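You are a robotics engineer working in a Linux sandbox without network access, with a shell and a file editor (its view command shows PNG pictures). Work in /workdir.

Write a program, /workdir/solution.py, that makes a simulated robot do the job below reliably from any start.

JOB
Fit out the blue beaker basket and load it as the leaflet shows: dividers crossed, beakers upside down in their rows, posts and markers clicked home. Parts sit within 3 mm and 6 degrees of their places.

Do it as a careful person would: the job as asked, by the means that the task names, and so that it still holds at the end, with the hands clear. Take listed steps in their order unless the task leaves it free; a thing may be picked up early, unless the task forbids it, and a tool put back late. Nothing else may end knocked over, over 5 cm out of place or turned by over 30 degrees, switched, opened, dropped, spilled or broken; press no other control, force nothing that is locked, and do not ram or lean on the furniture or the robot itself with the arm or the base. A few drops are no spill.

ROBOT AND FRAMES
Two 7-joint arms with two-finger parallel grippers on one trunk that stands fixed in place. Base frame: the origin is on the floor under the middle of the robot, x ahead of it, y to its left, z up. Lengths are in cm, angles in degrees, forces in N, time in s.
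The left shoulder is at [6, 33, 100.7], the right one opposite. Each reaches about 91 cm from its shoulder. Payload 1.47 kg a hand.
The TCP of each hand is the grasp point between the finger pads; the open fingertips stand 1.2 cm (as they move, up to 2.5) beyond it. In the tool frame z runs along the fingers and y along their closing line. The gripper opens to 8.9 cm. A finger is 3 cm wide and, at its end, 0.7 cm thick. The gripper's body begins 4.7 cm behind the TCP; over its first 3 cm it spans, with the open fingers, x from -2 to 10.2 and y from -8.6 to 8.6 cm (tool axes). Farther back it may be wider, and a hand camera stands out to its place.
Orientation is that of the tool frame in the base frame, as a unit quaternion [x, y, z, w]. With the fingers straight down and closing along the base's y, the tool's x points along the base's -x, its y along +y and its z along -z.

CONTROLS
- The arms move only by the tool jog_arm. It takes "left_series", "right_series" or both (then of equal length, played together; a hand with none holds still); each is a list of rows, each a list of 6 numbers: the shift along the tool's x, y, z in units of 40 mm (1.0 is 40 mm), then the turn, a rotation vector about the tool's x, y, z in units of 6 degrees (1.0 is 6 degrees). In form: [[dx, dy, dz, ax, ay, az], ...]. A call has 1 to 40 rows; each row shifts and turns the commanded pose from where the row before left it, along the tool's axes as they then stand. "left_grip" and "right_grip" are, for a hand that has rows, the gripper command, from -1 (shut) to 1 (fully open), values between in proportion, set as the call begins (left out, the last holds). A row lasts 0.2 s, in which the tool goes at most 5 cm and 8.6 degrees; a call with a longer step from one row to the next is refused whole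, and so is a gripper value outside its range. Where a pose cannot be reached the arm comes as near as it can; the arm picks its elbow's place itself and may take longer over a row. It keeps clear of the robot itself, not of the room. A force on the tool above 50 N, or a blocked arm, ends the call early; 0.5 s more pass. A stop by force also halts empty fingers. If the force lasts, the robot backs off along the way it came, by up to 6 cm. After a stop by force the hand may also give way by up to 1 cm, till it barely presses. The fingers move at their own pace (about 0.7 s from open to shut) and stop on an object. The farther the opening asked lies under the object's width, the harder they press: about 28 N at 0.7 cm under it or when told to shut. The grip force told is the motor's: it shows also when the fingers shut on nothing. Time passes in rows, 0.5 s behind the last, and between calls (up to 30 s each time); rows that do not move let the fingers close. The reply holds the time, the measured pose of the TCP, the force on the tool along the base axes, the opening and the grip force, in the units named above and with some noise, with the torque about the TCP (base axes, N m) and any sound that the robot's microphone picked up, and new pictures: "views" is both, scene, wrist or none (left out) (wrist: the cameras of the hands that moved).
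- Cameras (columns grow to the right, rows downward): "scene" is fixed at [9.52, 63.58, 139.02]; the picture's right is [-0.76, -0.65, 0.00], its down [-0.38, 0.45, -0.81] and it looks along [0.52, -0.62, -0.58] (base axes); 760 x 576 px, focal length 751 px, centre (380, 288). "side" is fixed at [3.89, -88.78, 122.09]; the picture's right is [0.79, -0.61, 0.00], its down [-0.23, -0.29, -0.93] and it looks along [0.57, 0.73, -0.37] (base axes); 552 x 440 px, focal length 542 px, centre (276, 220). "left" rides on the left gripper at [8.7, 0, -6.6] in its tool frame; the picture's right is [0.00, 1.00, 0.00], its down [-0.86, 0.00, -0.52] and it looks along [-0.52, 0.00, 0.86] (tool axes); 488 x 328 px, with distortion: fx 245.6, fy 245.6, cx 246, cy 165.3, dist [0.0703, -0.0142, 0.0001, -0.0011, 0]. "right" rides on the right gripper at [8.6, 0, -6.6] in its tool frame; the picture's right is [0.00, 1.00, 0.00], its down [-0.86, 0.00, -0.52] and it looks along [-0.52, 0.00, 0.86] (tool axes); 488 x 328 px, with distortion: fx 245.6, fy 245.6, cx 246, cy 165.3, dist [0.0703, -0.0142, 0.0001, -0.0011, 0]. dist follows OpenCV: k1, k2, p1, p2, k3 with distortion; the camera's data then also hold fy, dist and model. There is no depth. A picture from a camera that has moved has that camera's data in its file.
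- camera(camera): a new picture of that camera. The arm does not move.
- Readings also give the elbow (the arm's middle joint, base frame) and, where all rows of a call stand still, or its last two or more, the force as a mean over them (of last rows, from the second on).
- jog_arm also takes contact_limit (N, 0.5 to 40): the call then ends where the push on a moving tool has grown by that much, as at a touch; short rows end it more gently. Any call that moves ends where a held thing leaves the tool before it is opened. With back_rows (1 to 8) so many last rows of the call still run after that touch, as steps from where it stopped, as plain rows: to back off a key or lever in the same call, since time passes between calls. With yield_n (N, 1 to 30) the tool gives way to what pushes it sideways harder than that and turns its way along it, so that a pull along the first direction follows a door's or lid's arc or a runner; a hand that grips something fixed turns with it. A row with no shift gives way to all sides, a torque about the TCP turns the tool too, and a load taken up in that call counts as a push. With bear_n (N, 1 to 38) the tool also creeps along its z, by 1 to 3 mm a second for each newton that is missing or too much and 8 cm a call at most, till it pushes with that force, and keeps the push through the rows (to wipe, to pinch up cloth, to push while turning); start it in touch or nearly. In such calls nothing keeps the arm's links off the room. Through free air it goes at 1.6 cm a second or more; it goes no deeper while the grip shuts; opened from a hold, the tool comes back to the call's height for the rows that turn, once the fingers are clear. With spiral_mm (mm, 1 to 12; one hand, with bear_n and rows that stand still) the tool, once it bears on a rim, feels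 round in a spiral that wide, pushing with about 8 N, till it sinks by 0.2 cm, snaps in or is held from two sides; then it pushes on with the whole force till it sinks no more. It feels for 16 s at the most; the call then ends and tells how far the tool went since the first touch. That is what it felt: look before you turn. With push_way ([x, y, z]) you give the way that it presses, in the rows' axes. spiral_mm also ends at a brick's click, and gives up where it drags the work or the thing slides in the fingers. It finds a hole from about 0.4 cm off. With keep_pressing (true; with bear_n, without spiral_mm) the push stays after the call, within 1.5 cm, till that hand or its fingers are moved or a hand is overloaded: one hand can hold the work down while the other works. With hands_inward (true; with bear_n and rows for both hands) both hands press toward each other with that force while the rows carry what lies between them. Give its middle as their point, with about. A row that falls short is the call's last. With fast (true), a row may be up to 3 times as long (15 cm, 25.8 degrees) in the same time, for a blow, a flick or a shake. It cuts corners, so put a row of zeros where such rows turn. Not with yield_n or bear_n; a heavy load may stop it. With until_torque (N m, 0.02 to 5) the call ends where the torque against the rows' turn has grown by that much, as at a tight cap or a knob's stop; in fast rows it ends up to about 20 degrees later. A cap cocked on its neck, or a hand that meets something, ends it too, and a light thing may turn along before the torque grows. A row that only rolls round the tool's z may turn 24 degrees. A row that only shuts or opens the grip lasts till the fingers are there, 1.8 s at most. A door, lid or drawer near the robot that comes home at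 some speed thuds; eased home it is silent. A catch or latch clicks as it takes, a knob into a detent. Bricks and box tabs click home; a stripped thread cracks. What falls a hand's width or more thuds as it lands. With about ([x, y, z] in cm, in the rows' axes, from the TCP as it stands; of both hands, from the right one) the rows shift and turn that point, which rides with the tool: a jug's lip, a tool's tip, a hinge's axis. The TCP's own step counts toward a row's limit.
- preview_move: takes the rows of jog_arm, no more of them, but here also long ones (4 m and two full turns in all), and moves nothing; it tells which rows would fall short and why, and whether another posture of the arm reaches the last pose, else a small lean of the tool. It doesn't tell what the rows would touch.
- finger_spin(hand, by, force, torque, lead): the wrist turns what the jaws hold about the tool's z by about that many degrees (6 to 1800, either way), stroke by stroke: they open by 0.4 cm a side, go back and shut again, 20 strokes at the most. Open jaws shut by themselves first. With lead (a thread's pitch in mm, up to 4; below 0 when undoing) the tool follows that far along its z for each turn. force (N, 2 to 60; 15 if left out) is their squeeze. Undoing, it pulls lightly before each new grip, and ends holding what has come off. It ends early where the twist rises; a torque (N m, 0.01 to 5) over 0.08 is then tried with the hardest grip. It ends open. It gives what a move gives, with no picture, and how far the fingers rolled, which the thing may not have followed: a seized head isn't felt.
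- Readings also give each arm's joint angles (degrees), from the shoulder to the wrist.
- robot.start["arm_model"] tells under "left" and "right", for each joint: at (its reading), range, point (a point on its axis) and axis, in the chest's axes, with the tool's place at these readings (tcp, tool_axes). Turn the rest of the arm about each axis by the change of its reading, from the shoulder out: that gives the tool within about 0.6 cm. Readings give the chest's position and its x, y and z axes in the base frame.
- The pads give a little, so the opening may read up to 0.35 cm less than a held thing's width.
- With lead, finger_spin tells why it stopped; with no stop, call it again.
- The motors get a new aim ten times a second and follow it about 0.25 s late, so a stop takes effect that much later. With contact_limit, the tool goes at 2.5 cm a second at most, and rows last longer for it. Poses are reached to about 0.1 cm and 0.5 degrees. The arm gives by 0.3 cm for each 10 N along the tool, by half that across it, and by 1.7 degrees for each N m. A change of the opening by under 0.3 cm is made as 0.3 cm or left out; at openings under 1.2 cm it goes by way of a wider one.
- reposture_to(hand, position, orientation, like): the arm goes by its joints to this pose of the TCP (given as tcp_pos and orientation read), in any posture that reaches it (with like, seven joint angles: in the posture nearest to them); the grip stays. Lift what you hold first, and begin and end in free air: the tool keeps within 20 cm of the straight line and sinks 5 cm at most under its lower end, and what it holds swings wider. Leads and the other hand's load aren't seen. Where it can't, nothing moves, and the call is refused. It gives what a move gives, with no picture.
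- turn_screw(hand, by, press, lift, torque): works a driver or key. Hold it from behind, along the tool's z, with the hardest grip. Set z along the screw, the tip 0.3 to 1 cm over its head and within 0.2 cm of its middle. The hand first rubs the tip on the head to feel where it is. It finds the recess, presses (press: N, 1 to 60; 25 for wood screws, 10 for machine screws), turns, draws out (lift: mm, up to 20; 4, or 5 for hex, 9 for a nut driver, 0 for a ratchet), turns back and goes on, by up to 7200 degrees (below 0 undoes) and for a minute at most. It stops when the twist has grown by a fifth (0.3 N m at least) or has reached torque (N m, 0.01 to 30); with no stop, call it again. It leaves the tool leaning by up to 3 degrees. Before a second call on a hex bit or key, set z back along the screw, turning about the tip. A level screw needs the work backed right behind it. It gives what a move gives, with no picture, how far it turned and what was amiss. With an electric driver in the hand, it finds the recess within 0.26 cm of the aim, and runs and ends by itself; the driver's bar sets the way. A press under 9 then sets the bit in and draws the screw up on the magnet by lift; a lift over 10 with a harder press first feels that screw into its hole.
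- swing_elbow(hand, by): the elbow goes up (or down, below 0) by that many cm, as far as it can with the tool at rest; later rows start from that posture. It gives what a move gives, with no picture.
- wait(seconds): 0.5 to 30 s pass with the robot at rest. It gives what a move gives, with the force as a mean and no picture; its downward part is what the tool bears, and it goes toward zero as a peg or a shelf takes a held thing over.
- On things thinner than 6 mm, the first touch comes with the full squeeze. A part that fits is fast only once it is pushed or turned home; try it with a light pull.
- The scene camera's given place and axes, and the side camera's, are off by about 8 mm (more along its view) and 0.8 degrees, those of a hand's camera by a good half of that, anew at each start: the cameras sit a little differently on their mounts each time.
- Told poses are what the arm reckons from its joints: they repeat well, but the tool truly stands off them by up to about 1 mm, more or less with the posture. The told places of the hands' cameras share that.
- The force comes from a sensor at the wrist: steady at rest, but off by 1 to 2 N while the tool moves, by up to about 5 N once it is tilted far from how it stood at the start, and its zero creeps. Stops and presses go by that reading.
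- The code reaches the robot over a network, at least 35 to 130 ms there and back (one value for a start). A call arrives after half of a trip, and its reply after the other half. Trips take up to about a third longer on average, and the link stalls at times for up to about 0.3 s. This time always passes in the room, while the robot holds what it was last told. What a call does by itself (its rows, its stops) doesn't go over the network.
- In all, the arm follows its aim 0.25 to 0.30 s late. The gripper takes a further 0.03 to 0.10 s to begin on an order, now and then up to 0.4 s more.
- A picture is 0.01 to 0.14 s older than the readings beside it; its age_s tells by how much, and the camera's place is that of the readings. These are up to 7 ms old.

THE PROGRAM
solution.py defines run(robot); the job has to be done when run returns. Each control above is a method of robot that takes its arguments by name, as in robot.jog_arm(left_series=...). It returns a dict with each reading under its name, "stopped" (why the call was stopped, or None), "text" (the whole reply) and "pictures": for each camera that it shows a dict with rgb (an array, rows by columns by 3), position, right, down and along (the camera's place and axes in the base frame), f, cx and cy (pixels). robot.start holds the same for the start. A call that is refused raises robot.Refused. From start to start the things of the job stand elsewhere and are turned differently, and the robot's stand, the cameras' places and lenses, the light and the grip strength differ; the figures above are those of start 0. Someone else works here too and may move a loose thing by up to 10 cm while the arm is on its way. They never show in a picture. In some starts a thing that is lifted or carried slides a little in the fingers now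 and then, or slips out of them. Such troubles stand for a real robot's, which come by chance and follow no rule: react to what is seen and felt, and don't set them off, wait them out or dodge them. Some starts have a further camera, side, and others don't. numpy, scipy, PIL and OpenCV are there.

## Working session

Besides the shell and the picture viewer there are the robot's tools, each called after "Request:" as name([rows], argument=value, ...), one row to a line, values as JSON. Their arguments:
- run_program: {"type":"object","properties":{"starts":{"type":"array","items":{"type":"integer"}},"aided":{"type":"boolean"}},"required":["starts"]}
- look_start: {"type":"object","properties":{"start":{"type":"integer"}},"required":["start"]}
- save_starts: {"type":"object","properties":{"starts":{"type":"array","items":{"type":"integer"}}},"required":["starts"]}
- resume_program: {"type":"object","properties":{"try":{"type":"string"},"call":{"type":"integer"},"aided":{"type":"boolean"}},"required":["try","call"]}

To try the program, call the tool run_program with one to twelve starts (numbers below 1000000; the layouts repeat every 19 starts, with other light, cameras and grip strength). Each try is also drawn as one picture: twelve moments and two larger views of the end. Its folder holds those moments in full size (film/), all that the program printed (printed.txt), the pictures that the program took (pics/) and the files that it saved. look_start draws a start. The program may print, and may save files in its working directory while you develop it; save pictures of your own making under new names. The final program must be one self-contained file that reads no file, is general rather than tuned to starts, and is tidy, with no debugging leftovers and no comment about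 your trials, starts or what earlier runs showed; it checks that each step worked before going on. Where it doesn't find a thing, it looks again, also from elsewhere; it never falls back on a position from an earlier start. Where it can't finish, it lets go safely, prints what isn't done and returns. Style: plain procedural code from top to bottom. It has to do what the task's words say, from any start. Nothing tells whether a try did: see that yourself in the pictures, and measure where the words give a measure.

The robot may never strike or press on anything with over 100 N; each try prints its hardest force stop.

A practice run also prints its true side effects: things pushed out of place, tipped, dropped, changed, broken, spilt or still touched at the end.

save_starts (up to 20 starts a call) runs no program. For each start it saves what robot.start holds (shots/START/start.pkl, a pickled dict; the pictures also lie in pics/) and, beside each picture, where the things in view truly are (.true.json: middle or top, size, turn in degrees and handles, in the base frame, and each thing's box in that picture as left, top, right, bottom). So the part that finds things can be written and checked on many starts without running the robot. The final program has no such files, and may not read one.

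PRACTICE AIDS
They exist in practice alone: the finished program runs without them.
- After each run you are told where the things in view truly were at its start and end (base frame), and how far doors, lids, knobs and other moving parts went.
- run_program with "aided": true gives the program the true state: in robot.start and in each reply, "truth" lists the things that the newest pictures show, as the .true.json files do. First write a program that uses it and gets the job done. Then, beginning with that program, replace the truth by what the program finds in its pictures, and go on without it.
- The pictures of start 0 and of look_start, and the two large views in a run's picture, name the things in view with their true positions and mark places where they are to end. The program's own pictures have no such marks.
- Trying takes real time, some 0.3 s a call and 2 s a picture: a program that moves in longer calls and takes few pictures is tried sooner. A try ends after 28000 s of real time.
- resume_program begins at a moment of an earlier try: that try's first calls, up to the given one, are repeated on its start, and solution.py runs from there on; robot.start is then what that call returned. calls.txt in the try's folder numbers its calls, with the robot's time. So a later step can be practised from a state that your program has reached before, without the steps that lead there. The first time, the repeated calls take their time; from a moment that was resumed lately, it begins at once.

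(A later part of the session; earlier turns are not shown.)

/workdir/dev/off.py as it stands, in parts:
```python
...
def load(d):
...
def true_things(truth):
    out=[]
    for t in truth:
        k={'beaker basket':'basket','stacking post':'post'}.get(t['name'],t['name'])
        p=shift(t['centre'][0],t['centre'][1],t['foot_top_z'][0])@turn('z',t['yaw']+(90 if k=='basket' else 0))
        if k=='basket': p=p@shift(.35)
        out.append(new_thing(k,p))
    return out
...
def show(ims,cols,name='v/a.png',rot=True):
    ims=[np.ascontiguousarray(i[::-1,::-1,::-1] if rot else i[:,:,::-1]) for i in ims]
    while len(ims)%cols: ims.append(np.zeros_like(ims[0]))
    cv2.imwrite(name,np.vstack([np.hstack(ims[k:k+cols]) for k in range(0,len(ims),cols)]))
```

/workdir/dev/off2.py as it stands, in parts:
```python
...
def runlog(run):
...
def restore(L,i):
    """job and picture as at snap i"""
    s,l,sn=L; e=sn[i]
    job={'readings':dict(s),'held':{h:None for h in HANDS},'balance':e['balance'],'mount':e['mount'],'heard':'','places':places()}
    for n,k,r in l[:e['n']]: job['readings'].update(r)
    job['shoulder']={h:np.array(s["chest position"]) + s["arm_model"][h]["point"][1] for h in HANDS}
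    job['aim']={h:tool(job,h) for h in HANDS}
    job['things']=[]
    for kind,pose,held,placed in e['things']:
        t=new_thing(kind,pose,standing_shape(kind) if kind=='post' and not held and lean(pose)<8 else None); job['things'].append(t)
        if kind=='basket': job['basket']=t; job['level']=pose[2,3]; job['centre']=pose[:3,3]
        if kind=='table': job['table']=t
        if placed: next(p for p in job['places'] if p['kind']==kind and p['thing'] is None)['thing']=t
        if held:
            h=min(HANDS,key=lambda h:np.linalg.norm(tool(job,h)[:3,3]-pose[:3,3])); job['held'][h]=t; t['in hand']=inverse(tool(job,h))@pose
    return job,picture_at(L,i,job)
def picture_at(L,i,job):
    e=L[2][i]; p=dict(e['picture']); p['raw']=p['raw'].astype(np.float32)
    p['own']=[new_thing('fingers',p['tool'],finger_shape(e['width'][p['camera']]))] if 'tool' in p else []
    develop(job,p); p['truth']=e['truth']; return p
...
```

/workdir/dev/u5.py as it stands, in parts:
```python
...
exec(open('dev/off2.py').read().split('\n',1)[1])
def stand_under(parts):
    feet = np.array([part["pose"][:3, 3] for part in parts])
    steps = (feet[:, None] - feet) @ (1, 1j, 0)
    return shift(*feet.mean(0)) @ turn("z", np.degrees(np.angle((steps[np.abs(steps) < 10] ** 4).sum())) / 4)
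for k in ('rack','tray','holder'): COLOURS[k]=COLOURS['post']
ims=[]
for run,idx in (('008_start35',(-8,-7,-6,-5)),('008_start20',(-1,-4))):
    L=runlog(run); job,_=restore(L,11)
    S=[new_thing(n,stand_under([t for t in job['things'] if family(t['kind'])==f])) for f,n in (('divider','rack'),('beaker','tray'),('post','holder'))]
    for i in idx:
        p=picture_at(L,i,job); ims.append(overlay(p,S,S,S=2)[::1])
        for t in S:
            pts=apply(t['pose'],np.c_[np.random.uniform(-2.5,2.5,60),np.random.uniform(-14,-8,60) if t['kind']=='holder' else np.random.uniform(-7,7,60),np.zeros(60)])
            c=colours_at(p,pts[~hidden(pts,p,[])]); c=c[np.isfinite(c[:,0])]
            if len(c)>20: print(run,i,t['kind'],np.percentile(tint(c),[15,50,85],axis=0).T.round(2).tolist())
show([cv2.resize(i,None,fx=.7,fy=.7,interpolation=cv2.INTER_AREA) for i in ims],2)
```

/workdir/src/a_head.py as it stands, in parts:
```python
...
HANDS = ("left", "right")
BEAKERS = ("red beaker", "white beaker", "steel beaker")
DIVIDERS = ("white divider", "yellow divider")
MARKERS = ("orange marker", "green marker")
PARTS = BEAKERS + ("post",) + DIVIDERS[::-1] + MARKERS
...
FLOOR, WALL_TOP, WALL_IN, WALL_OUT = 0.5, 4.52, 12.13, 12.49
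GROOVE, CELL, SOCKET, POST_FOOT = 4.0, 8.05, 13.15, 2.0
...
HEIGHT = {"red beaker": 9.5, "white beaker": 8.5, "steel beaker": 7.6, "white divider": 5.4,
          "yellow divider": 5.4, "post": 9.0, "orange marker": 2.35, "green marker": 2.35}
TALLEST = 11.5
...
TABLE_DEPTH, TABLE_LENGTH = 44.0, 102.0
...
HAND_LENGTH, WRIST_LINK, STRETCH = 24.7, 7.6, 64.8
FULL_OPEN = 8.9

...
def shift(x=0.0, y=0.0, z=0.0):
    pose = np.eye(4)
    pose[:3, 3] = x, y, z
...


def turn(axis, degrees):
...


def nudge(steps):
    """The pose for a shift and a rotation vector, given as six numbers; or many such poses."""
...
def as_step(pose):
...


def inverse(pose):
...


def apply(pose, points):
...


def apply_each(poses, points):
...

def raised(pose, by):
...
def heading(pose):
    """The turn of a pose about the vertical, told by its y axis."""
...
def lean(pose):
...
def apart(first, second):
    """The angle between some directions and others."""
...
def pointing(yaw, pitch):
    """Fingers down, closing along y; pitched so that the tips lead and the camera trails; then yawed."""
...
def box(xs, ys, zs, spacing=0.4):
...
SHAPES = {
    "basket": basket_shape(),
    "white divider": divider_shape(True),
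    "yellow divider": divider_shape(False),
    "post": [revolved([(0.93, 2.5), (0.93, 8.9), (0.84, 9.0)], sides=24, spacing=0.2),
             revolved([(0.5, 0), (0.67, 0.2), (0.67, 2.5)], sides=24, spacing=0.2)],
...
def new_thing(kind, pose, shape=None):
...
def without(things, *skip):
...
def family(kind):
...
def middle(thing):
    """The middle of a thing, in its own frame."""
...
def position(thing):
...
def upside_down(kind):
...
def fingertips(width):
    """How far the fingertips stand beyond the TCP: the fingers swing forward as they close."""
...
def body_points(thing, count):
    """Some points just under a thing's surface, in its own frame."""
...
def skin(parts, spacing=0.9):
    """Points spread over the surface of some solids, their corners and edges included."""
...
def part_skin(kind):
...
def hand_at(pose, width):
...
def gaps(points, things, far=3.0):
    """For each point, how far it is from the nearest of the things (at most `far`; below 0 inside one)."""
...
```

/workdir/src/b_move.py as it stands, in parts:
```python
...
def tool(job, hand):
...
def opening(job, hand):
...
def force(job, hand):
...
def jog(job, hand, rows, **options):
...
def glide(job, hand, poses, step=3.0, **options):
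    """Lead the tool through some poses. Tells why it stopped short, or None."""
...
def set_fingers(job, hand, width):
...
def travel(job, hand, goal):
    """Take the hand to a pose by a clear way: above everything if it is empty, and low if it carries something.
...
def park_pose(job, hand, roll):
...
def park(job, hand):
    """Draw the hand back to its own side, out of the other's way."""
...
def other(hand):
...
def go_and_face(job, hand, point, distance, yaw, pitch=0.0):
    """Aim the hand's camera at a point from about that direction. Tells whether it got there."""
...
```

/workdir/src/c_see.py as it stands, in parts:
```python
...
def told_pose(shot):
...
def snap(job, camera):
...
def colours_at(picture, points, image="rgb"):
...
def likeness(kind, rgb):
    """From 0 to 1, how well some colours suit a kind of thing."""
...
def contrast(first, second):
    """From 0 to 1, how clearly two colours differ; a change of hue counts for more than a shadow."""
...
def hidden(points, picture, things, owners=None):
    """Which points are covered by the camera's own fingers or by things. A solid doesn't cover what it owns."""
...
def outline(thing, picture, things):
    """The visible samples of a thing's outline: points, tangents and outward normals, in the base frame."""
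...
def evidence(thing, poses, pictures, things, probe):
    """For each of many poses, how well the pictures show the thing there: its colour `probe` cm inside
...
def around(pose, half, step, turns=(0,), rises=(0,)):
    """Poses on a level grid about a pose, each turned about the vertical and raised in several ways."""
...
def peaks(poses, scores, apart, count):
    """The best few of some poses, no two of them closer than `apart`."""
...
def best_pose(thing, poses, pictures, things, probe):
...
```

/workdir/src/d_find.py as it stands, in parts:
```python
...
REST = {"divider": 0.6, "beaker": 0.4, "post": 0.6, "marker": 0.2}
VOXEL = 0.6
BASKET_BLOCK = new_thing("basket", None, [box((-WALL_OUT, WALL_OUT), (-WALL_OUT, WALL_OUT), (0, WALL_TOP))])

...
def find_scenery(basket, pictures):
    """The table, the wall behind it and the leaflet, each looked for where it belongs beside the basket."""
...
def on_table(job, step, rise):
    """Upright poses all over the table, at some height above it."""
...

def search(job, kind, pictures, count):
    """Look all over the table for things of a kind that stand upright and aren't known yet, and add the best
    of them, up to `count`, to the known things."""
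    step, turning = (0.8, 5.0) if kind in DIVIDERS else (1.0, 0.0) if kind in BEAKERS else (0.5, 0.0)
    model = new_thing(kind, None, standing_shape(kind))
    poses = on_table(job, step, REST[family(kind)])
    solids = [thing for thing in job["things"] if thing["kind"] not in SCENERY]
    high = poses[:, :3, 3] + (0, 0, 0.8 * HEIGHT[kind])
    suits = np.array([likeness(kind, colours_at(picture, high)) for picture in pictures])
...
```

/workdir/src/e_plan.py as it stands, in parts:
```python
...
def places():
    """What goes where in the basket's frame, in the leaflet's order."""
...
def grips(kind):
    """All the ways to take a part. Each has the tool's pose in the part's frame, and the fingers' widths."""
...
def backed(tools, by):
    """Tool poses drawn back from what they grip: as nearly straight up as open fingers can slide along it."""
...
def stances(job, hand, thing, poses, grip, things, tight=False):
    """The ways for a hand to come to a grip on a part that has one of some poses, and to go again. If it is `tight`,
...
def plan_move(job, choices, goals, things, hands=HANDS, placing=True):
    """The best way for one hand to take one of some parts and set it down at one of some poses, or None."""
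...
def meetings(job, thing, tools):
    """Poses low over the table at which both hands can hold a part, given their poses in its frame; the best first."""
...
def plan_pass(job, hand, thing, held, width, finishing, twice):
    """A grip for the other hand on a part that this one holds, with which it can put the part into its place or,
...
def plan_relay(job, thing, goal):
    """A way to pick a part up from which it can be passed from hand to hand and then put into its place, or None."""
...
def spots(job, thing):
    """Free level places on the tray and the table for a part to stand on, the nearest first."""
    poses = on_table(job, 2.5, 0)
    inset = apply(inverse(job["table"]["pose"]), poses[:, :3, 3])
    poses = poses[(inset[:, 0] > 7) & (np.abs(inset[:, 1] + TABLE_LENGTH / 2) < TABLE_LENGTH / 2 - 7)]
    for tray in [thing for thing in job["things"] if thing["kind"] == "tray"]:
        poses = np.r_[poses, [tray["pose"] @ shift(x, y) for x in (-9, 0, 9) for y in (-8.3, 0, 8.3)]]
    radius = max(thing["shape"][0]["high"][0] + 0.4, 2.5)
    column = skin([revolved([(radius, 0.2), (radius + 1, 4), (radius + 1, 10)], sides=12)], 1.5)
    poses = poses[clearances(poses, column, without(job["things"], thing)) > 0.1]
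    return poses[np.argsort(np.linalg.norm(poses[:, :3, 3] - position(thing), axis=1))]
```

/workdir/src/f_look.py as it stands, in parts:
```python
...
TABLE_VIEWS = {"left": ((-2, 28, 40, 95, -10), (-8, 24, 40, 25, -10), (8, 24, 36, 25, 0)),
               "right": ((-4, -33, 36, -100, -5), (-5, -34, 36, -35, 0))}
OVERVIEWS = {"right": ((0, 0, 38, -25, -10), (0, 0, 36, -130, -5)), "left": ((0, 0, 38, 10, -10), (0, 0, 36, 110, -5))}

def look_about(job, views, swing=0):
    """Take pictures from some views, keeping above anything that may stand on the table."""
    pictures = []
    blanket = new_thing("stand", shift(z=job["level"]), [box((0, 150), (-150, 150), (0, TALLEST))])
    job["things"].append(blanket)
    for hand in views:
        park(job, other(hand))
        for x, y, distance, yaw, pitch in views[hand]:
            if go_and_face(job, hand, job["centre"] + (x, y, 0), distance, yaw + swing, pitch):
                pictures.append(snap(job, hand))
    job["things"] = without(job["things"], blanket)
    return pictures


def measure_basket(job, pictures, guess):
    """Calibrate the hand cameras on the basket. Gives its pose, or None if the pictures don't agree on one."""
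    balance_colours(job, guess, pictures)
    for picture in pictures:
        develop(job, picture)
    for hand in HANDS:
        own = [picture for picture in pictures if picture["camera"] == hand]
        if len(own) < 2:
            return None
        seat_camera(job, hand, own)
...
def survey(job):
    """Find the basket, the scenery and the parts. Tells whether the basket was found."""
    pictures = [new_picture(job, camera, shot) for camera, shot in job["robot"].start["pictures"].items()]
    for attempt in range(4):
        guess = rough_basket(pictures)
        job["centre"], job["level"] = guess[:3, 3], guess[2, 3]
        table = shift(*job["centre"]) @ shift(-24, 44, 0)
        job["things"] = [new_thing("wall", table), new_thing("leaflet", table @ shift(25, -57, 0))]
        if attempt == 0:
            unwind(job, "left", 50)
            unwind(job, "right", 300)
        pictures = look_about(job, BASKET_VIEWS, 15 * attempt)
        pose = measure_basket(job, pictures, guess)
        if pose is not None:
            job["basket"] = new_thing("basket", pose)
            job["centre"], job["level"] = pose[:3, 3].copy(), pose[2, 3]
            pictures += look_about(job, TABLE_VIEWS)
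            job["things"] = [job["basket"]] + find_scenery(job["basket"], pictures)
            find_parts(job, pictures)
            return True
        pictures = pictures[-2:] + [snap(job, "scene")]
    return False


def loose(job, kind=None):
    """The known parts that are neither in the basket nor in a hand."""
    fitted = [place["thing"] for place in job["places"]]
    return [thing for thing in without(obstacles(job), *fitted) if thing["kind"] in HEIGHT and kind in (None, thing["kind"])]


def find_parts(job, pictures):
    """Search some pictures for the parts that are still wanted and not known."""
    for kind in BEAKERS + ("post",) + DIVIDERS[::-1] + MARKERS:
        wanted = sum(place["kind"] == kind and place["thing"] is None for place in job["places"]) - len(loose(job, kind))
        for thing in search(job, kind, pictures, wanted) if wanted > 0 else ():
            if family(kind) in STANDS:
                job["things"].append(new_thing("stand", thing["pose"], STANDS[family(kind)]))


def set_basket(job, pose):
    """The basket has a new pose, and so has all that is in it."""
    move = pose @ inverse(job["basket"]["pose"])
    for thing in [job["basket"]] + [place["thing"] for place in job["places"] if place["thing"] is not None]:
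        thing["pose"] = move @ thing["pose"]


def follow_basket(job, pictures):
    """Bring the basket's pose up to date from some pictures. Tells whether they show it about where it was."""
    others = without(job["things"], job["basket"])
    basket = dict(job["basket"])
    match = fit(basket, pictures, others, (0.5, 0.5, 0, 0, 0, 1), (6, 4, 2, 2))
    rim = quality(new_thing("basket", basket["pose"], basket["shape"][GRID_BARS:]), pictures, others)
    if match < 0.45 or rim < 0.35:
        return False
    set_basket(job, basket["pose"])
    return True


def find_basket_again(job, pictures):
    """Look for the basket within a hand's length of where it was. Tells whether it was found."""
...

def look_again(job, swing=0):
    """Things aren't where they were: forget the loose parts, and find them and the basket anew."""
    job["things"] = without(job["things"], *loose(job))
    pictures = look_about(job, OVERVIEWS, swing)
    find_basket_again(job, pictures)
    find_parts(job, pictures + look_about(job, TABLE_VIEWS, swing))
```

```bash
cd /workdir && sed -i 's/for y in (-8.3, 0, 8.3)/for y in (-8.2, 0, 8.2)/' src/e_plan.py && sed -i "s/,standing_shape(kind) if kind=='post' and not held and lean(pose)<8 else None//; s/finger_shape(e\['width'\]\[p\['camera'\]\])/finger_shape(round(e['width'][p['camera']],1))/" dev/off2.py && cat > dev/u6.py <<'E'
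exec(open('dev/off2.py').read())
L=runlog('008_start20'); ims=[]
for i in (10,13,19):
    job,p=restore(L,i+1 if i>10 else 11); p=picture_at(L,i,job)
    if i==10: ts=[min([t for t in job['things'] if t['kind'] in DIVIDERS],key=lambda t:t['pose'][0,3])]
    else:
        job,p=restore(L,i); ts=[t for t in job['held'].values() if t]
    X,Z=np.meshgrid(np.arange(-13,13,.025),np.arange(6,-.6,-.025))
    im=np.nan_to_num(colours_at(p,apply(ts[0]['pose'],np.stack([X,0*X,Z],-1)))).clip(0,255).astype(np.uint8)
    for x in range(-12,13,2): cv2.line(im,(int((x+13)*40),0),(int((x+13)*40),12),(255,0,0))
    for z in range(0,6): cv2.line(im,(0,int((6-z)*40)),(15,int((6-z)*40)),(255,0,0))
    ims.append(im)
show(ims,1,rot=False)
E
python dev/u6.py
```

```text
(no output)
```

View /workdir/v/a.png

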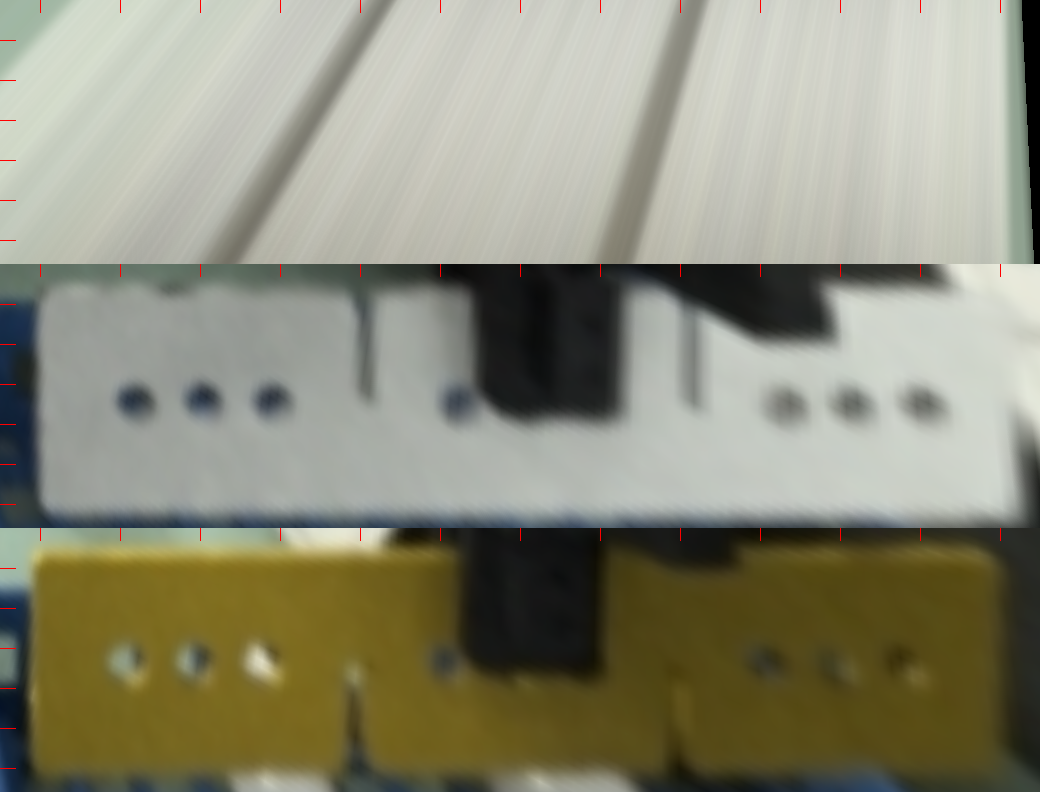

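```bash
cd /workdir && python - <<'E'
p='src/d_find.py'; s=open(p).read()
a=s.index('def search(')
s=s[:a]+'''def stand_under(parts):
    """The rack, tray or holder on which some parts wait in their rows."""
    feet = np.array([part["pose"][:3, 3] for part in parts])
    steps = (feet[:, None] - feet) @ (1, 1j, 0)
    yaw = np.degrees(np.angle((steps[np.abs(steps) < 10] ** 4).sum())) / 4
    return new_thing(STANDS[family(parts[0]["kind"])], shift(*feet.mean(0)) @ turn("z", yaw))


def body_likeness(thing, pictures, things, image="rgb"):
    """How much of a thing's visible surface has its colour, or is rated high for it."""
    points = apply(thing["pose"], body_points(thing, 200))
    others = without(things, thing)
    seen = np.concatenate([colours_at(picture, points[~hidden(points, picture, others)], image) for picture in pictures])
    seen = seen[np.isfinite(seen[:, 0])]
    return float((likeness(thing["kind"], seen) if image == "rgb" else seen[:, 0]).sum() / (len(seen) + 5))


def search_upright(job, kind, pictures, count, least):
    """Look all over the table for parts of a kind that stand upright and aren't known yet. Up to `count` of them,
    with a mark of `least` or more, join the known things."""
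    step, turning = (0.8, 5.0) if kind in DIVIDERS else (1.0, 0.0) if kind in BEAKERS else (0.5, 0.0)
    model = new_thing(kind, None, SHAPES[kind][:1])
    poses = on_table(job, step, REST[family(kind)])
    solids = [thing for thing in job["things"] if thing["kind"] not in SCENERY + tuple(STANDS.values())]
    high = poses[:, :3, 3] + (0, 0, 0.8 * HEIGHT[kind])
    suits = np.array([likeness(kind, colours_at(picture, high)) for picture in pictures])
    poses = poses[(suits.max(0) > 0.7) & (gaps(poses[:, :3, 3] + (0, 0, 0.8), solids) > (2.0 if turning else 0.5))]
    if turning:
        poses = (poses[:, None] @ [turn("z", angle) for angle in np.arange(0, 180, turning)]).reshape(-1, 4, 4)
        for reach in (-10, 10):
            high = (poses @ (reach, 0, 0.8 * HEIGHT[kind], 1))[:, :3]
            poses = poses[np.max([likeness(kind, colours_at(picture, high)) for picture in pictures], 0) > 0.7]
    scores = evidence(model, poses, pictures, job["things"], 0.75 * step)
    tries = []
    for pose in peaks(poses, scores, 2.0, 2 * count + 4):
        near = around(pose, step, step / 3, np.unique((-0.4 * turning, 0, 0.4 * turning)))
        thing = {**model, "pose": best_pose(model, near, pictures, job["things"], 0.3)}
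        match = fit(thing, pictures, job["things"], (1, 1, 0.3 if kind in MARKERS else 0.05, 0, 0, turning))
        tries.append((match * body_likeness(thing, pictures, job["things"]), thing))
    found = []
    for mark, thing in sorted(tries, key=lambda pair: -pair[0]):
        inside = apply(thing["pose"], skin(thing["shape"]) * (0.9, 0.5, 0.8) + (0, 0, 0.8))
        if len(found) < count and mark > least and gaps(inside, solids + found).min() > (1.0 if turning else 0.0):
            found.append(new_thing(kind, thing["pose"]))
    job["things"] += found
    return found


def rate_pixels(job, kind, picture):
    """Rate each pixel of a picture by how well it suits a kind of part; lower where a known thing explains it."""
    rows, columns = picture["rgb"].shape[:2]
    pixels = np.stack(np.meshgrid(np.arange(1.0, columns, 3), np.arange(1.0, rows, 3)), -1)
    lens = np.c_[np.diag(np.r_[picture["focal"], 0])[:, :2], np.r_[picture["centre"], 1]]
    flat = cv2.undistortPoints(pixels.reshape(-1, 1, 2), lens, np.array(picture["dist"], float))[:, 0]
    rays, eye = np.c_[flat, np.ones(len(flat))] @ picture["pose"][:3, :3].T, picture["pose"][:3, 3]
    ends = eye + rays * (job["level"] - eye[2]) / np.minimum(rays[:, 2:], -0.1)

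    def spread(mask):
        mask = cv2.dilate(mask.reshape(pixels.shape[:2]).astype(np.float32), np.ones((2, 2)))
        return cv2.resize(mask, (columns, rows))

    off_table = spread(gaps(ends - (0, 0, 1), [job["table"]]) > 0)
    explained = np.maximum(likeness("table", picture["rgb"]), off_table)
    for known in {thing["kind"] for thing in job["things"]} - set(SCENERY):
        covered = hidden(ends, {**picture, "own": []}, [thing for thing in job["things"] if thing["kind"] == known])
        explained = np.maximum(explained, spread(covered) * likeness(known, picture["rgb"]))
    picture["rating"] = np.dstack([likeness(kind, picture["rgb"]) * (1 - 0.6 * explained)] * 3).astype(np.float32)


def rate_space(job, pictures, near, radius):
    """A grid of points over the table, and for each how well the pictures that show it agree on a high rating.
    Points that are far from `near` count for less, and those inside known things count against."""
    axes = np.arange(-1.5, TABLE_DEPTH + 2, VOXEL), np.arange(-TABLE_LENGTH - 1.5, 2, VOXEL), np.arange(-0.9, 19, VOXEL)
    grid = apply(job["table"]["pose"], np.stack(np.meshgrid(*axes, indexing="ij"), -1))
    points = grid.reshape(-1, 3)
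    nearness = 1 / (1 + (np.linalg.norm(points[:, :2] - near[:2], axis=1) / radius) ** 6)
    close = np.flatnonzero(nearness > 0.1)
    ratings = np.array([colours_at(picture, points[close], "rating")[:, 0] for picture in pictures])
    likely = (ratings > 0.5).sum(0) > 1
    shown = np.array([np.isfinite(rating[likely]) & ~hidden(points[close[likely]], picture, job["things"])
                      for rating, picture in zip(ratings, pictures)])
    votes = np.zeros(len(points))
    votes[close[likely]] = ((np.nansum(ratings[:, likely] * shown, 0) + 0.3) / (shown.sum(0) + 1)) ** 2
    votes[close[gaps(points[close], job["things"], 0.1) < -0.35]] = -1
    return grid, (votes * nearness).reshape(grid.shape[:-1])


def jostle(poses, centre, count, distance, angle, chance):
    """Some poses, and for each several more that are shifted and turned a little about the part's middle."""
    steps = nudge(chance.normal(size=(count * len(poses), 6)) * np.r_[[distance] * 3, angle])
    return np.r_[poses, np.repeat(poses, count, 0) @ shift(*centre) @ steps @ shift(*-centre)]


def best_of_each_spot(poses, centre, scores, each, count):
    """The best poses, but only a few of those that put the part's middle at about the same spot."""
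    order = np.argsort(-scores)
    spots = np.unique(np.round(apply_each(poses[order], centre[None])[:, 0] / 2.5), axis=0, return_inverse=True)[1].ravel()
    by_spot = np.argsort(spots, kind="stable")
    rank = np.empty(len(spots), int)
    rank[by_spot] = np.arange(len(spots)) - np.searchsorted(spots[by_spot], spots[by_spot])
    return poses[order[rank < each][:count]]


def search_fallen(job, kind, pictures, near, radius):
    """Look for a part that may lie in any way: first where its colour fills enough space, then where its
    outline shows. Gives the candidates, each with a mark, the best first."""
    model, chance = new_thing(kind, None), job["chance"]
    body, centre = body_points(model, 40), middle(model)
    angles = np.array((12.0, 3.0, 3.0) if kind in DIVIDERS else (9.0, 9.0, 0.0))
    for picture in pictures:
        rate_pixels(job, kind, picture)
    grid, votes = rate_space(job, pictures, near, radius)
    to_grid = np.diag([1 / VOXEL] * 3 + [1]) @ inverse(shift(*grid[0, 0, 0]) @ turn("z", heading(job["table"]["pose"])))

    def filling(poses):
        cells = np.clip(np.round(apply_each(to_grid @ poses, body)).astype(int), 0, np.array(votes.shape) - 1)
        return votes[cells[..., 0], cells[..., 1], cells[..., 2]].mean(1)

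    weights = np.maximum(votes, 1e-3).ravel() ** 3
    poses = np.tile(np.eye(4), (60000, 1, 1))
    poses[:, :3, :3] = Rotation.random(len(poses), chance).as_matrix()
    poses[:, :3, 3] = (chance.choice(grid.reshape(-1, 3), len(poses), p=weights / weights.sum())
                       - np.einsum("nij,nj->ni", poses[:, :3, :3], chance.choice(body, len(poses))))
    for size in (2.0, 1.3, 0.8):
        poses = jostle(best_of_each_spot(poses, centre, filling(poses), 60, 3000), centre, 10, 0.5 * size, angles * size, chance)
    poses = best_of_each_spot(poses, centre, filling(poses), 150, 3000)
    for probe, each, count in ((0.6, 15, 120), (0.45, 10, 70), (0.3, 6, 40), (0.25, 3, 0)):
        scores = evidence(model, poses, pictures, job["things"], probe) * np.clip(filling(poses) + 0.3, 0, 0.8)
        poses = best_of_each_spot(poses, centre, scores, each, count or 8)
        poses = jostle(poses, centre, 12, 0.7 * probe, angles * probe * 1.5, chance) if count else poses
    tries = []
    for pose, flip in itertools.product(poses, (np.eye(4), upside_down(kind))):
        thing = new_thing(kind, pose @ flip)
        match = fit(thing, pictures, job["things"], np.r_[1, 1, 1, angles], (6, 4, 3, 2, 2), thing["pose"] @ shift(*centre))
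        if gaps(apply(thing["pose"], body), job["things"]).min() > -0.5:
            tries.append((match * body_likeness(thing, pictures, job["things"], "rating"), thing))
    return sorted(tries, key=lambda pair: -pair[0])


def openings_shown(thing, pictures, things):
    """How clearly some pictures show a divider's slots or a marker's hole where its pose has them; below 0 if
    they show that there are none."""
    if thing["kind"] in MARKERS:
        spots = np.array([(0, 0, -0.1)] * 4)
        across = 0.68 * np.array([(1, 0, 0), (0, 1, 0), (0.7, 0.7, 0), (0.7, -0.7, 0)])
    else:
        heights = (3.6, 4.2, 4.8) if thing["kind"] == "white divider" else (0.6, 1.2, 1.8)
        spots = np.array(list(itertools.product((-GROOVE, GROOVE), (-0.25, 0.25), heights)))
        across = np.tile((0.75, 0, 0), (len(spots), 1))
    lines = apply(thing["pose"], spots[:, None] + across[:, None] * np.array([-1, 1, -0.4, -0.2, 0, 0.2, 0.4])[:, None])
    total = 0.0
    for picture in pictures:
        seen = colours_at(picture, lines)
        shown = ~hidden(lines.reshape(-1, 3), picture, without(things, thing) + [thing]).reshape(len(lines), -1).any(1)
        ridge = np.minimum(contrast(seen[:, 2:], seen[:, :1]), contrast(seen[:, 2:], seen[:, 1:2])).max(1)
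        total += (np.sqrt(ridge) - 0.3)[shown & np.isfinite(seen).all((1, 2))].sum()
    return total


def right_way_up(thing, pictures, things):
    """A divider or a marker has nearly the same outline upside down: its openings tell which way it lies."""
    if thing["kind"] in DIVIDERS + MARKERS:
        poses = thing["pose"], thing["pose"] @ upside_down(thing["kind"])
        marks = [openings_shown({**thing, "pose": pose}, pictures, without(things, thing)) for pose in poses]
        thing["pose"] = poses[int(marks[1] > marks[0])]
'''
s=s.replace('''VOXEL = 0.6
''','''STANDS = {"divider": "rack", "beaker": "tray", "post": "holder"}
VOXEL = 0.6
''')
open(p,'w').write(s)

p='src/f_look.py'; s=open(p).read()
s=s.replace('''def look_about(job, views, swing=0):
    """Take pictures from some views, keeping above anything that may stand on the table."""
    pictures = []
    blanket = new_thing("stand", shift(z=job["level"]), [box((0, 150), (-150, 150), (0, TALLEST))])
''','''def look_about(job, views, swing=0, above=TALLEST):
    """Take pictures from some views, keeping above anything unknown that may stand on the table."""
    pictures = []
    blanket = new_thing("blanket", shift(z=job["level"]), [box((0, 150), (-150, 150), (-9, above))])
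''')
s=s.replace('''            if go_and_face(job, hand, job["centre"] + (x, y, 0), distance, yaw + swing, pitch):
                pictures.append(snap(job, hand))
    job["things"] = without(job["things"], blanket)
    return pictures
''','''            if go_and_face(job, hand, job["centre"] + (x, y, 0), distance, yaw + swing, pitch):
                pictures.append(snap(job, hand))
    job["things"] = without(job["things"], blanket)
    return pictures


def look_around(job, point, distance, swing=0, above=TALLEST):
    """Take pictures of a point on the table from several sides."""
    x, y = point[:2] - job["centre"][:2]
    near, far = HANDS if point[1] > 0 else HANDS[::-1]
    side = 1 if near == "left" else -1
    views = {far: [(x, y, distance, -30 * side, 0)] if abs(point[1]) < 25 else [],
             near: [(x, y, distance, yaw * side, pitch) for yaw, pitch in ((-70, 0), (25, -15), (115, 0))]}
    return look_about(job, views, swing, above)
''')
a=s.index('            job["things"] = [job["basket"]] + find_scenery'); b=s.index('def set_basket(')
s=s[:a]+'''            job["things"] = [job["basket"]] + find_scenery(job["basket"], pictures)
            job["table"] = job["things"][1]
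            for kind in PARTS:
                search_upright(job, kind, pictures, missing(job, kind), 0.3)
            groups = [[thing for thing in loose(job) if family(thing["kind"]) == name] for name in STANDS]
            job["things"] += [stand_under(group) for group in groups if len(group) > 1]
            return True
        pictures = pictures[-2:] + [snap(job, "scene")]
    return False


def loose(job, kind=None):
    """The known parts that aren't in their places yet."""
    fitted = [place["thing"] for place in job["places"]]
    return [thing for thing in without(job["things"], *fitted) if thing["kind"] in PARTS and kind in (None, thing["kind"])]


def missing(job, kind):
    """How many parts of a kind have not been found."""
    return sum(place["kind"] == kind for place in job["places"]) - sum(thing["kind"] == kind for thing in job["things"])


def forget(job, thing):
    job["things"] = without(job["things"], thing)
    job["last seen"][thing["kind"]] = position(thing)
    for place in job["places"]:
        if place["thing"] is thing:
            place["thing"] = None


def goal_of(job, place):
    return job["basket"]["pose"] @ place["pose"]


def misplacement(job, thing, place):
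    """How far a part's middle is from its place, and by how much it is turned out of it."""
    goal = goal_of(job, place)
    angles = [apart(goal[:3, 2], thing["pose"][:3, 2])]
    if thing["kind"] in DIVIDERS:
        angles.append(90 - abs(90 - apart(goal[:3, 0], thing["pose"][:3, 0])))
    return np.linalg.norm(position(thing) - apply(goal, middle(thing))), max(angles)


'''+s[b:]
s=s.replace('''    if match < 0.45 or rim < 0.35:''','''    if match + rim < 0.8 or rim < 0.4:''')
a=s.index('def look_again(')
s=s[:a]+'''def check_known(job, pictures):
    """Measure anew the parts that a knock can move, and forget those that are no longer where they were."""
    movable = loose(job) + [place["thing"] for place in job["places"] if place["thing"] and place["kind"] in BEAKERS]
    for thing in movable:
        others, trial = without(job["things"], thing), dict(thing)
        if sum(len(outline(thing, picture, others)[0]) > 12 for picture in pictures) > 1:
            spread = (0.4, 0.4, 0.03, 0, 0, 1.0) if "views" not in thing else (0.3, 0.3, 0.2, 2, 2, 2)
            if fit(trial, pictures, others, spread, (6, 4, 2, 2)) * body_likeness(trial, pictures, others) < 0.3:
                forget(job, thing)
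            else:
                thing["pose"] = trial["pose"]


def check_beakers(job):
    """A beaker fills a place if it stands well within the limits there."""
    for place in job["places"]:
        if place["kind"] in BEAKERS:
            limit = 0.2 if place["tries"] < 3 else 0.28
            place["thing"] = next((thing for thing in job["things"] if thing["kind"] == place["kind"]
                                   and np.all(np.less(misplacement(job, thing, place), (limit, 4)))), None)


def find_fallen(job, kind, pictures, radius):
    """Search some pictures for a part that has fallen, and make sure of it from close by. Tells whether it was found."""
    tried = []
    for mark, thing in search_fallen(job, kind, pictures, job["last seen"].get(kind, job["centre"]), radius):
        spot = position(thing)
        if mark > 0.15 and len(tried) < 2 and all(np.linalg.norm(spot - earlier) > 6 for earlier in tried):
            tried.append(spot)
            top = apply(thing["pose"], part_skin(kind))[:, 2].max() - job["level"]
            views = look_around(job, spot, (30 if kind in DIVIDERS else 23) + spot[2] - job["level"], 45, top + 1)
            views += [picture for picture in pictures if len(outline(thing, picture, job["things"])[0]) > 12][:3]
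            for mark, found in search_fallen(job, kind, views, spot, HEIGHT[kind] + (10 if kind in DIVIDERS else 2))[:1]:
                if mark > 0.3:
                    right_way_up(found, views, job["things"])
                    job["things"].append({**found, "views": views})
                    return True
    return False


def look_again(job, near, swing=0):
    """Things aren't where they were: look for them near a point, and then all over the table."""
    pictures = look_around(job, near, 36, swing, 16)
    for radius in (22, 200):
        if radius > 100:
            pictures += look_about(job, OVERVIEWS, swing, 16) + look_about(job, TABLE_VIEWS, swing, 16)
        if radius > 100 or np.linalg.norm(near[:2] - job["centre"][:2]) < 16:
            find_basket_again(job, pictures)
        check_known(job, pictures)
        for kind in PARTS:
            if missing(job, kind):
                search_upright(job, kind, pictures, missing(job, kind), 0.55)
        for kind in sorted(PARTS, key=lambda kind: np.linalg.norm(job["last seen"].get(kind, 0) - near)):
            while missing(job, kind) and find_fallen(job, kind, pictures, radius):
                pass
        if not any(missing(job, kind) for kind in PARTS):
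            break
    check_beakers(job)
'''
open(p,'w').write(s)
E
cat > src/g_work.py <<'E'


# ---------------------------------------------------------------- taking and placing

def holds(job, hand):
    """Whether the fingers are as far apart as the held part is wide."""
    width = job["held"][hand]["grip"]["width"]
    return max(0.15, width - 0.65) < opening(job, hand) < width + 0.9


def close_on(job, hand, thing, grip):
    """Shut the fingers on a part, which centres itself between them. Tells whether they hold it."""
    miss = as_step(inverse(tool(job, hand)) @ thing["pose"] @ grip["pose"])
    set_fingers(job, hand, 0)
    thing["in hand"], thing["grip"] = nudge(miss * (1, 0, 1, 0, 1, 0)) @ inverse(grip["pose"]), grip
    job["held"][hand] = thing
    return holds(job, hand)


def let_go(job, hand):
    """Open the fingers and draw them back."""
    thing, job["held"][hand] = job["held"][hand], None
    set_fingers(job, hand, thing["grip"]["open"])
    glide(job, hand, [backed(job["aim"][hand], 4.5)], 1.2)


def take(job, plan):
    """Check that a part is where it was seen, grip it and lift it. Tells what went wrong, or None."""
    hand, thing, grip = plan["hand"], plan["thing"], plan["grip"]
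    fallen = "views" in thing
    thing["pose"] = thing["came from"] = plan["start"]
    if thing["kind"] in DIVIDERS and hand == "right" and not fallen:
        stand_by(job, "left")
    else:
        park(job, other(hand))
    set_fingers(job, hand, grip["open"])
    job["failed"].append(thing["pose"] @ grip["pose"])
    trouble = travel(job, hand, backed(thing["pose"] @ grip["pose"], APPROACH))
    if trouble:
        return trouble
    before, picture = position(thing), snap(job, hand)
    spread = (0.3, 0.3, 0.06, 1.0, 1.0, 1.0) if fallen else (0.3, 0.3, 0, 0, 0, 1.0 if thing["kind"] in DIVIDERS else 0)
    match = fit(thing, [picture], job["things"], spread, (8, 5, 3, 2))
    if match < (0.25 if fallen else 0.4) or np.linalg.norm(position(thing) - before) > 0.6:
        return "not where it was seen"
    pose = thing["pose"] @ grip["pose"]
    touched = glide(job, hand, [backed(pose, 4.0), backed(pose, -0.15 if fallen else 0)], 0.4, contact_limit=4)
    if touched and np.linalg.norm(tool(job, hand)[:3, 3] - pose[:3, 3]) > (0.9 if fallen else 0.5):
        glide(job, hand, [backed(pose, APPROACH)], 1.2)
        return "the fingers met something"
    if close_on(job, hand, thing, grip):
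        glide(job, hand, [raised(job["aim"][hand], 3.0)], 0.6)
    if not holds(job, hand):
        return "lost"
    job["failed"].pop()
    return None


def stand_by(job, hand):
    """Bring a hand to where its camera sees both the basket and what hangs over it."""
    go_and_face(job, hand, job["basket"]["pose"][:3, 3] + (0, 0, 7), 38, -50 if hand == "left" else 50, 20)


def watch(job, hand):
    """A picture of the other hand's work, with the camera's pose told by the basket in it."""
    picture = snap(job, hand)
    picture["own"].append(hand_at(tool(job, other(hand)), opening(job, other(hand))))
    basket = dict(job["basket"])
    if fit(basket, [picture], without(job["things"], job["basket"]), (0.2, 0.2, 0.2, 0.2, 0.2, 0.2)) > 0.5:
        picture["pose"] = job["basket"]["pose"] @ inverse(basket["pose"]) @ picture["pose"]
    return picture


def measure_in_hand(job, hand, pictures):
    """Find how a part sits in the fingers, where it may have slid or swung."""
    thing, frame = job["held"][hand], tool(job, hand) @ shift(z=1.2)
    spread = (0.3, 0.03, 0.5, 0.3, 4.0 if "views" in thing else 1.5, 0.3)
    others, tries = without(job["things"], thing), [dict(thing)]
    marks = [fit(tries[0], pictures, others, spread, (10, 6, 3, 2), frame)]
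    if marks[0] < 0.5:
        slides = np.arange(-2, 2.1, 0.4)
        steps = [(x, 0, z, 0, angle, 0) for x in slides for z in slides for angle in range(-45, 46, 3)]
        tries.append({**thing, "pose": best_pose(thing, frame @ nudge(steps) @ inverse(frame) @ thing["pose"], pictures, others, 0.3)})
        marks.append(fit(tries[1], pictures, others, spread, (6, 4, 3, 2), frame) - 0.1)
    thing["pose"] = tries[np.argmax(marks)]["pose"]
    thing["in hand"] = inverse(tool(job, hand)) @ thing["pose"]


def carry(job, hand, pose):
    """Bring the held part to a pose. Tells what went wrong, or None."""
    trouble = travel(job, hand, pose @ inverse(job["held"][hand]["in hand"]))
    return trouble if holds(job, hand) else "lost"


def lead(job, hand, pose, step, limit):
    """Lead the held part straight to a pose, or until it touches. Tells why it stopped short, or None."""
    return glide(job, hand, [pose @ inverse(job["held"][hand]["in hand"])], step, contact_limit=limit)


def height_over(job, hand, goal):
    return job["held"][hand]["pose"][2, 3] - goal[2, 3]


def ease_off(job, hand):
    """Stop pressing down."""
    if np.linalg.norm(force(job, hand)) > 4:
        glide(job, hand, [tool(job, hand)], 0.5)


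def seat_beaker(job, hand, goal, attempt):
    """Stand a beaker on the basket's floor; do it over if the arm has come down a little to one side."""
    aim = goal
    for _ in range(3):
        if lead(job, hand, raised(aim, 0.8), 0.5, 4) or not lead(job, hand, raised(aim, -0.7), 0.2, 3):
            break
        miss = position(job["held"][hand])[:2] - goal[:2, 3]
        if np.linalg.norm(miss) < 0.09:
            break
        aim = shift(*-0.7 * miss) @ aim
    return height_over(job, hand, goal) < 0.6


def seat_divider(job, hand, goal, attempt):
    """A white divider has square corners and little play: one corner goes into its groove first and up to the wall."""
    rim = WALL_TOP - FLOOR
    goal = goal @ shift(0, (0, 0, 0.12, -0.12)[attempt % 4])
    if job["held"][hand]["kind"] == "white divider":
        way = np.sign(goal[1, 0] * (goal[0, 3] - job["basket"]["pose"][0, 3]))
        corner = shift(12.03 * way)
        tilt = corner @ turn("y", 3 * way) @ inverse(corner)
        for rise in (rim + 0.8, rim - 0.7):
            if lead(job, hand, goal @ shift(-0.2 * way, 0, rise) @ tilt, 0.4, 4):
                return False
        lead(job, hand, goal @ shift(0.2 * way, 0, rim - 0.7) @ tilt, 0.1, 4)
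        goal = goal @ shift(0.1 * way)
        if lead(job, hand, raised(goal, rim - 0.7), 0.15, 4):
            return False
    if not lead(job, hand, raised(goal, 0.8), 0.3, 7):
        lead(job, hand, raised(goal, -0.5), 0.15, 5)
    return height_over(job, hand, goal) < 0.35


def click_home(job, hand, goal, attempt):
    """Set a post into its socket or a marker onto its stud, feeling for it if need be, and push until it snaps."""
    job["heard"] = ""
    lead(job, hand, raised(goal, 0.3), 0.25, 10)
    if height_over(job, hand, goal) > 0.95 and attempt > 1:
        jog(job, hand, [[0.0] * 6] * 3, bear_n=10, spiral_mm=4, push_way=(-tool(job, hand)[2, :3]).tolist())
        job["aim"][hand] = tool(job, hand)
    for _ in range(7):
        if "snap" in job["heard"] or not -0.9 < height_over(job, hand, goal) < 0.95 or force(job, hand)[2] > 36:
            break
        glide(job, hand, [raised(job["aim"][hand], -0.45)], 0.15)
    return "snap" in job["heard"]


def press_home(job, hand, thing):
    """Where the grip is too weak for the snap, let go and push on the part's top with the shut fingers."""
    let_go(job, hand)
    set_fingers(job, hand, 0)
    top = shift(*apply(thing["pose"], (0, 0, HEIGHT[thing["kind"]]))) @ pointing(heading(job["aim"][hand]), 0)
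    if not glide(job, hand, [raised(top, fingertips(0) + 2.5)], 1.0):
        glide(job, hand, [raised(top, fingertips(0) - 3.0)], 0.2, contact_limit=35)
    glide(job, hand, [raised(job["aim"][hand], 4.0)], 1.2)
    return "snap" in job["heard"]


def put(job, hand, place, twist):
    """Take the held part to its place, turned about its axis by `twist`, and seat it. Tells what went wrong, or None."""
    thing = job["held"][hand]
    seat = {"divider": seat_divider, "beaker": seat_beaker}.get(family(thing["kind"]), click_home)
    trouble = None
    for attempt in range(6):
        above = raised(goal_of(job, place) @ twist, HOVER[family(thing["kind"])])
        if trouble == "not seated":
            glide(job, hand, [above @ inverse(thing["in hand"])], 0.8)
        trouble = carry(job, hand, above)
        if trouble:
            return trouble
        pictures = [snap(job, hand)]
        if attempt == 4 or not follow_basket(job, pictures):
            if not find_basket_again(job, look_about(job, {other(hand): OVERVIEWS[other(hand)]}, 15 * attempt, 20) + pictures):
                return "basket not found"
            park(job, other(hand))
            if np.linalg.norm(goal_of(job, place)[:2, 3] - above[:2, 3]) > 0.7:
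                continue
        if thing["kind"] in DIVIDERS:
            stand_by(job, other(hand))
            pictures.append(watch(job, other(hand)))
        if not holds(job, hand):
            return "lost"
        measure_in_hand(job, hand, pictures)
        goal = goal_of(job, place) @ twist
        seated = seat(job, hand, goal, attempt)
        ease_off(job, hand)
        if not holds(job, hand):
            return "lost"
        if seated:
            let_go(job, hand)
            return finish(job, hand, thing, place)
        if seat is click_home and height_over(job, hand, goal) < 0.3:
            thing["pose"] = goal
            return finish(job, hand, thing, place) if press_home(job, hand, thing) else "no click"
        trouble = "not seated"
    return trouble or "basket keeps moving"


def finish(job, hand, thing, place):
    """Enter a seated part as being in its place; a beaker only if a picture shows it well within the limits there."""
    thing.pop("views", None)
    if thing["kind"] not in BEAKERS:
        thing["pose"], place["thing"] = goal_of(job, place), thing
        return None
    picture = snap(job, hand)
    follow_basket(job, [picture])
    thing["pose"] = shift(*position(thing)[:2], goal_of(job, place)[2, 3])
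    if fit(thing, [picture], job["things"], (0.3, 0.3, 0, 0, 0, 0), (6, 4, 2, 2)) < 0.35:
        return "not standing in its cell"
    check_beakers(job)
    return None


def set_down(job, hand, pose):
    """Lower the held part at a pose until it touches, and let it go. Tells what went wrong, or None."""
    thing = job["held"][hand]
    trouble = carry(job, hand, raised(pose, 3.0))
    if trouble:
        return trouble
    measure_in_hand(job, hand, [snap(job, hand)])
    lead(job, hand, raised(pose, -1.0), 0.2, 3)
    let_go(job, hand)
    if lean(pose) > 1 or np.linalg.norm(thing["pose"][:3, 3] - pose[:3, 3]) > 0.7:
        return "laid down"
    thing["pose"] = shift(*position(thing)[:2], pose[2, 3])
    thing.pop("views", None)
    return None


def give_up_hold(job, hand):
    """Free a hand after trouble: put what it holds back where it came from, or else down where it is."""
    thing = job["held"][hand]
    if holds(job, hand):
        glide(job, hand, [raised(job["aim"][hand], 3.0)], 0.8)
        carry(job, hand, raised(thing["came from"], 3.0))
    if holds(job, hand):
        drop = apply(thing["pose"], part_skin(thing["kind"]))[:, 2].min() - job["level"]
        lead(job, hand, raised(thing["pose"], -drop - 0.5), 0.3, 3)
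    let_go(job, hand)


def hand_over(job, giver, finishing):
    """Pass the held part to the other hand. Tells what went wrong, or None."""
    taker, thing = other(giver), job["held"][giver]
    held = inverse(thing["in hand"])
    grip = next(filter(None, (plan_pass(job, giver, thing, held, thing["grip"]["open"], finishing, twice) for twice in (False, True))), None)
    if grip is None:
        return "no way to pass it on"
    set_fingers(job, taker, grip["open"])
    trouble = "no place to meet"
    for pose in itertools.islice(meetings(job, thing, {giver: held, taker: grip["pose"]}), 0, 40, 8):
        park(job, taker)
        trouble = carry(job, giver, pose) or travel(job, taker, pose @ grip["pose"] @ shift(z=-APPROACH - 1))
        if trouble in (None, "lost"):
            break
    if trouble:
        return trouble
    pictures = [snap(job, hand) for hand in HANDS]
    for picture, hand in zip(pictures, HANDS[::-1]):
        picture["own"].append(hand_at(tool(job, hand), opening(job, hand)))
    if not holds(job, giver):
        return "lost"
    measure_in_hand(job, giver, pictures)
    pose = thing["pose"] @ grip["pose"]
    if glide(job, taker, [pose @ shift(z=-5), pose], 0.5, contact_limit=4) or not close_on(job, taker, dict(thing), grip):
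        job["held"][taker] = None
        set_fingers(job, taker, grip["open"])
        glide(job, taker, [pose @ shift(z=-APPROACH)], 1.2)
        return "the other hand missed it"
    job["held"][giver] = None
    set_fingers(job, giver, thing["grip"]["open"])
    thing.update(job["held"][taker])
    job["held"][taker] = thing
    glide(job, giver, [job["aim"][giver] @ shift(z=-APPROACH)], 1.2)
    park(job, giver)
    return None if holds(job, taker) else "lost"


def relay(job, plan, place):
    """Pick a part up, pass it from hand to hand until one can place it, and place it. Tells what went wrong, or None."""
    hand, thing = plan["hand"], plan["thing"]
    trouble = take(job, plan)
    for _ in range(3):
        trouble = trouble or hand_over(job, hand, plan["finishing"])
        if trouble:
            return trouble
        hand, goal = other(hand), goal_of(job, place)
        ends, costs, _ = stances(job, hand, thing, [goal], thing["grip"], without(job["things"], thing))
        if thing["grip"]["placing"] and len(ends):
            return put(job, hand, place, inverse(goal) @ ends[costs.argmin()])
    return "no grip to place it with"


def plan_aside(job, thing, goal=None, things=None):
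    """A way to stand a beaker or a marker on a free spot; if there is a goal, on one from which it can go there."""
    for spot in spots(job, thing)[:40:4] if thing["kind"] in BEAKERS + MARKERS else ():
        plan = plan_move(job, [thing], [spot], job["things"], placing=False)
        if plan and (goal is None or plan_move(job, [new_thing(thing["kind"], spot)], [goal], without(things or job["things"], thing))):
            return plan
    return None


def plan_laying(job, thing):
    """A way to lay a round part on its side on a free spot."""
    radius = thing["shape"][0]["high"][0]
    on_side = [shift(z=radius) @ turn("z", yaw) @ turn("y", 90) @ shift(*-middle(thing)) for yaw in range(0, 360, 45)]
    for spot in spots(job, thing)[:24:6] if thing["kind"] not in DIVIDERS else ():
        plan = plan_move(job, [thing], spot @ np.array(on_side), job["things"], placing=False)
        if plan:
            return plan
    return None


def move(job, plan):
    return take(job, plan) or set_down(job, plan["hand"], plan["end"])


def in_the_way(job, place):
    """The loose parts that take up room in a place or over it."""
    points = apply(goal_of(job, place), part_skin(place["kind"]))
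    points = np.concatenate([points + (0, 0, rise) for rise in (0, 3, 6)])
    return [thing for thing in loose(job) if gaps(points, [thing]).min() < 0.3]


def work_on(job, place):
    """One step toward filling a place. Gives the part that it dealt with, and what went wrong or None."""
    blockers, choices, goal = in_the_way(job, place), loose(job, place["kind"]), goal_of(job, place)
    for blocker in blockers:
        if blocker["kind"] != place["kind"] or len(blockers) > 1:
            plan = plan_aside(job, blocker) or plan_laying(job, blocker)
            if plan:
                return blocker, move(job, plan)
    fallen = [thing for thing in choices if "views" in thing]
    choices = [thing for thing in blockers if thing["kind"] == place["kind"]][:1] or fallen[:1] or choices
    if not choices:
        return None, "not found"
    plan = plan_move(job, choices, [goal], job["things"], ("right",)) if place["kind"] in DIVIDERS else None
    plan = plan or plan_move(job, choices, [goal], job["things"])
    if plan and (plan["cost"] < 7 or "views" not in plan["thing"]):
        return plan["thing"], take(job, plan) or put(job, plan["hand"], place, inverse(goal) @ plan["end"])
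    return rescue(job, choices[0], place, plan)


def rescue(job, thing, place, direct):
    """One step for a part that no hand can well take straight to its place. Gives the same as work_on."""
    goal = goal_of(job, place)
    plan = plan_aside(job, thing, goal)
    if plan:
        return thing, move(job, plan)
    plan = plan_relay(job, thing, goal) if thing["kind"] not in MARKERS else None
    if plan:
        return thing, relay(job, plan, place)
    if direct:
        return thing, take(job, direct) or put(job, direct["hand"], place, inverse(goal) @ direct["end"])
    plan = plan_laying(job, thing)
    if plan:
        return thing, move(job, plan)
    return thing, "out of reach"


def recover(job, thing, tries):
    """After trouble with a part: free the hands, and find out how things stand."""
    for hand in HANDS:
        if job["held"][hand] is not None:
            give_up_hold(job, hand)
    if thing is not None:
        forget(job, thing)
    look_again(job, job["centre"] if thing is None else position(thing), 20 * (tries % 3))


def fill_places(job):
    """Work on the first open place, until all are filled or have been tried too often."""
    while True:
        place = next((place for place in job["places"] if place["thing"] is None and place["tries"] < MOST_TRIES), None)
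        if place is None:
            return
        place["tries"] += 1
        thing, trouble = work_on(job, place)
        if trouble:
            print(f"{place['kind']}: {trouble}")
            recover(job, thing, place["tries"])


def run(robot):
    job = {"robot": robot, "readings": dict(robot.start), "heard": "", "balance": {}, "things": [], "failed": [],
           "held": dict.fromkeys(HANDS), "places": places(), "last seen": {}, "chance": np.random.default_rng(0)}
    job["aim"] = {hand: tool(job, hand) for hand in HANDS}
    job["mount"] = {hand: inverse(tool(job, hand)) @ told_pose(robot.start["pictures"][hand]) for hand in HANDS}
    job["shoulder"] = {hand: np.add(robot.start["chest position"], robot.start["arm_model"][hand]["point"][1]) for hand in HANDS}
    if survey(job):
        for _ in range(3):
            fill_places(job)
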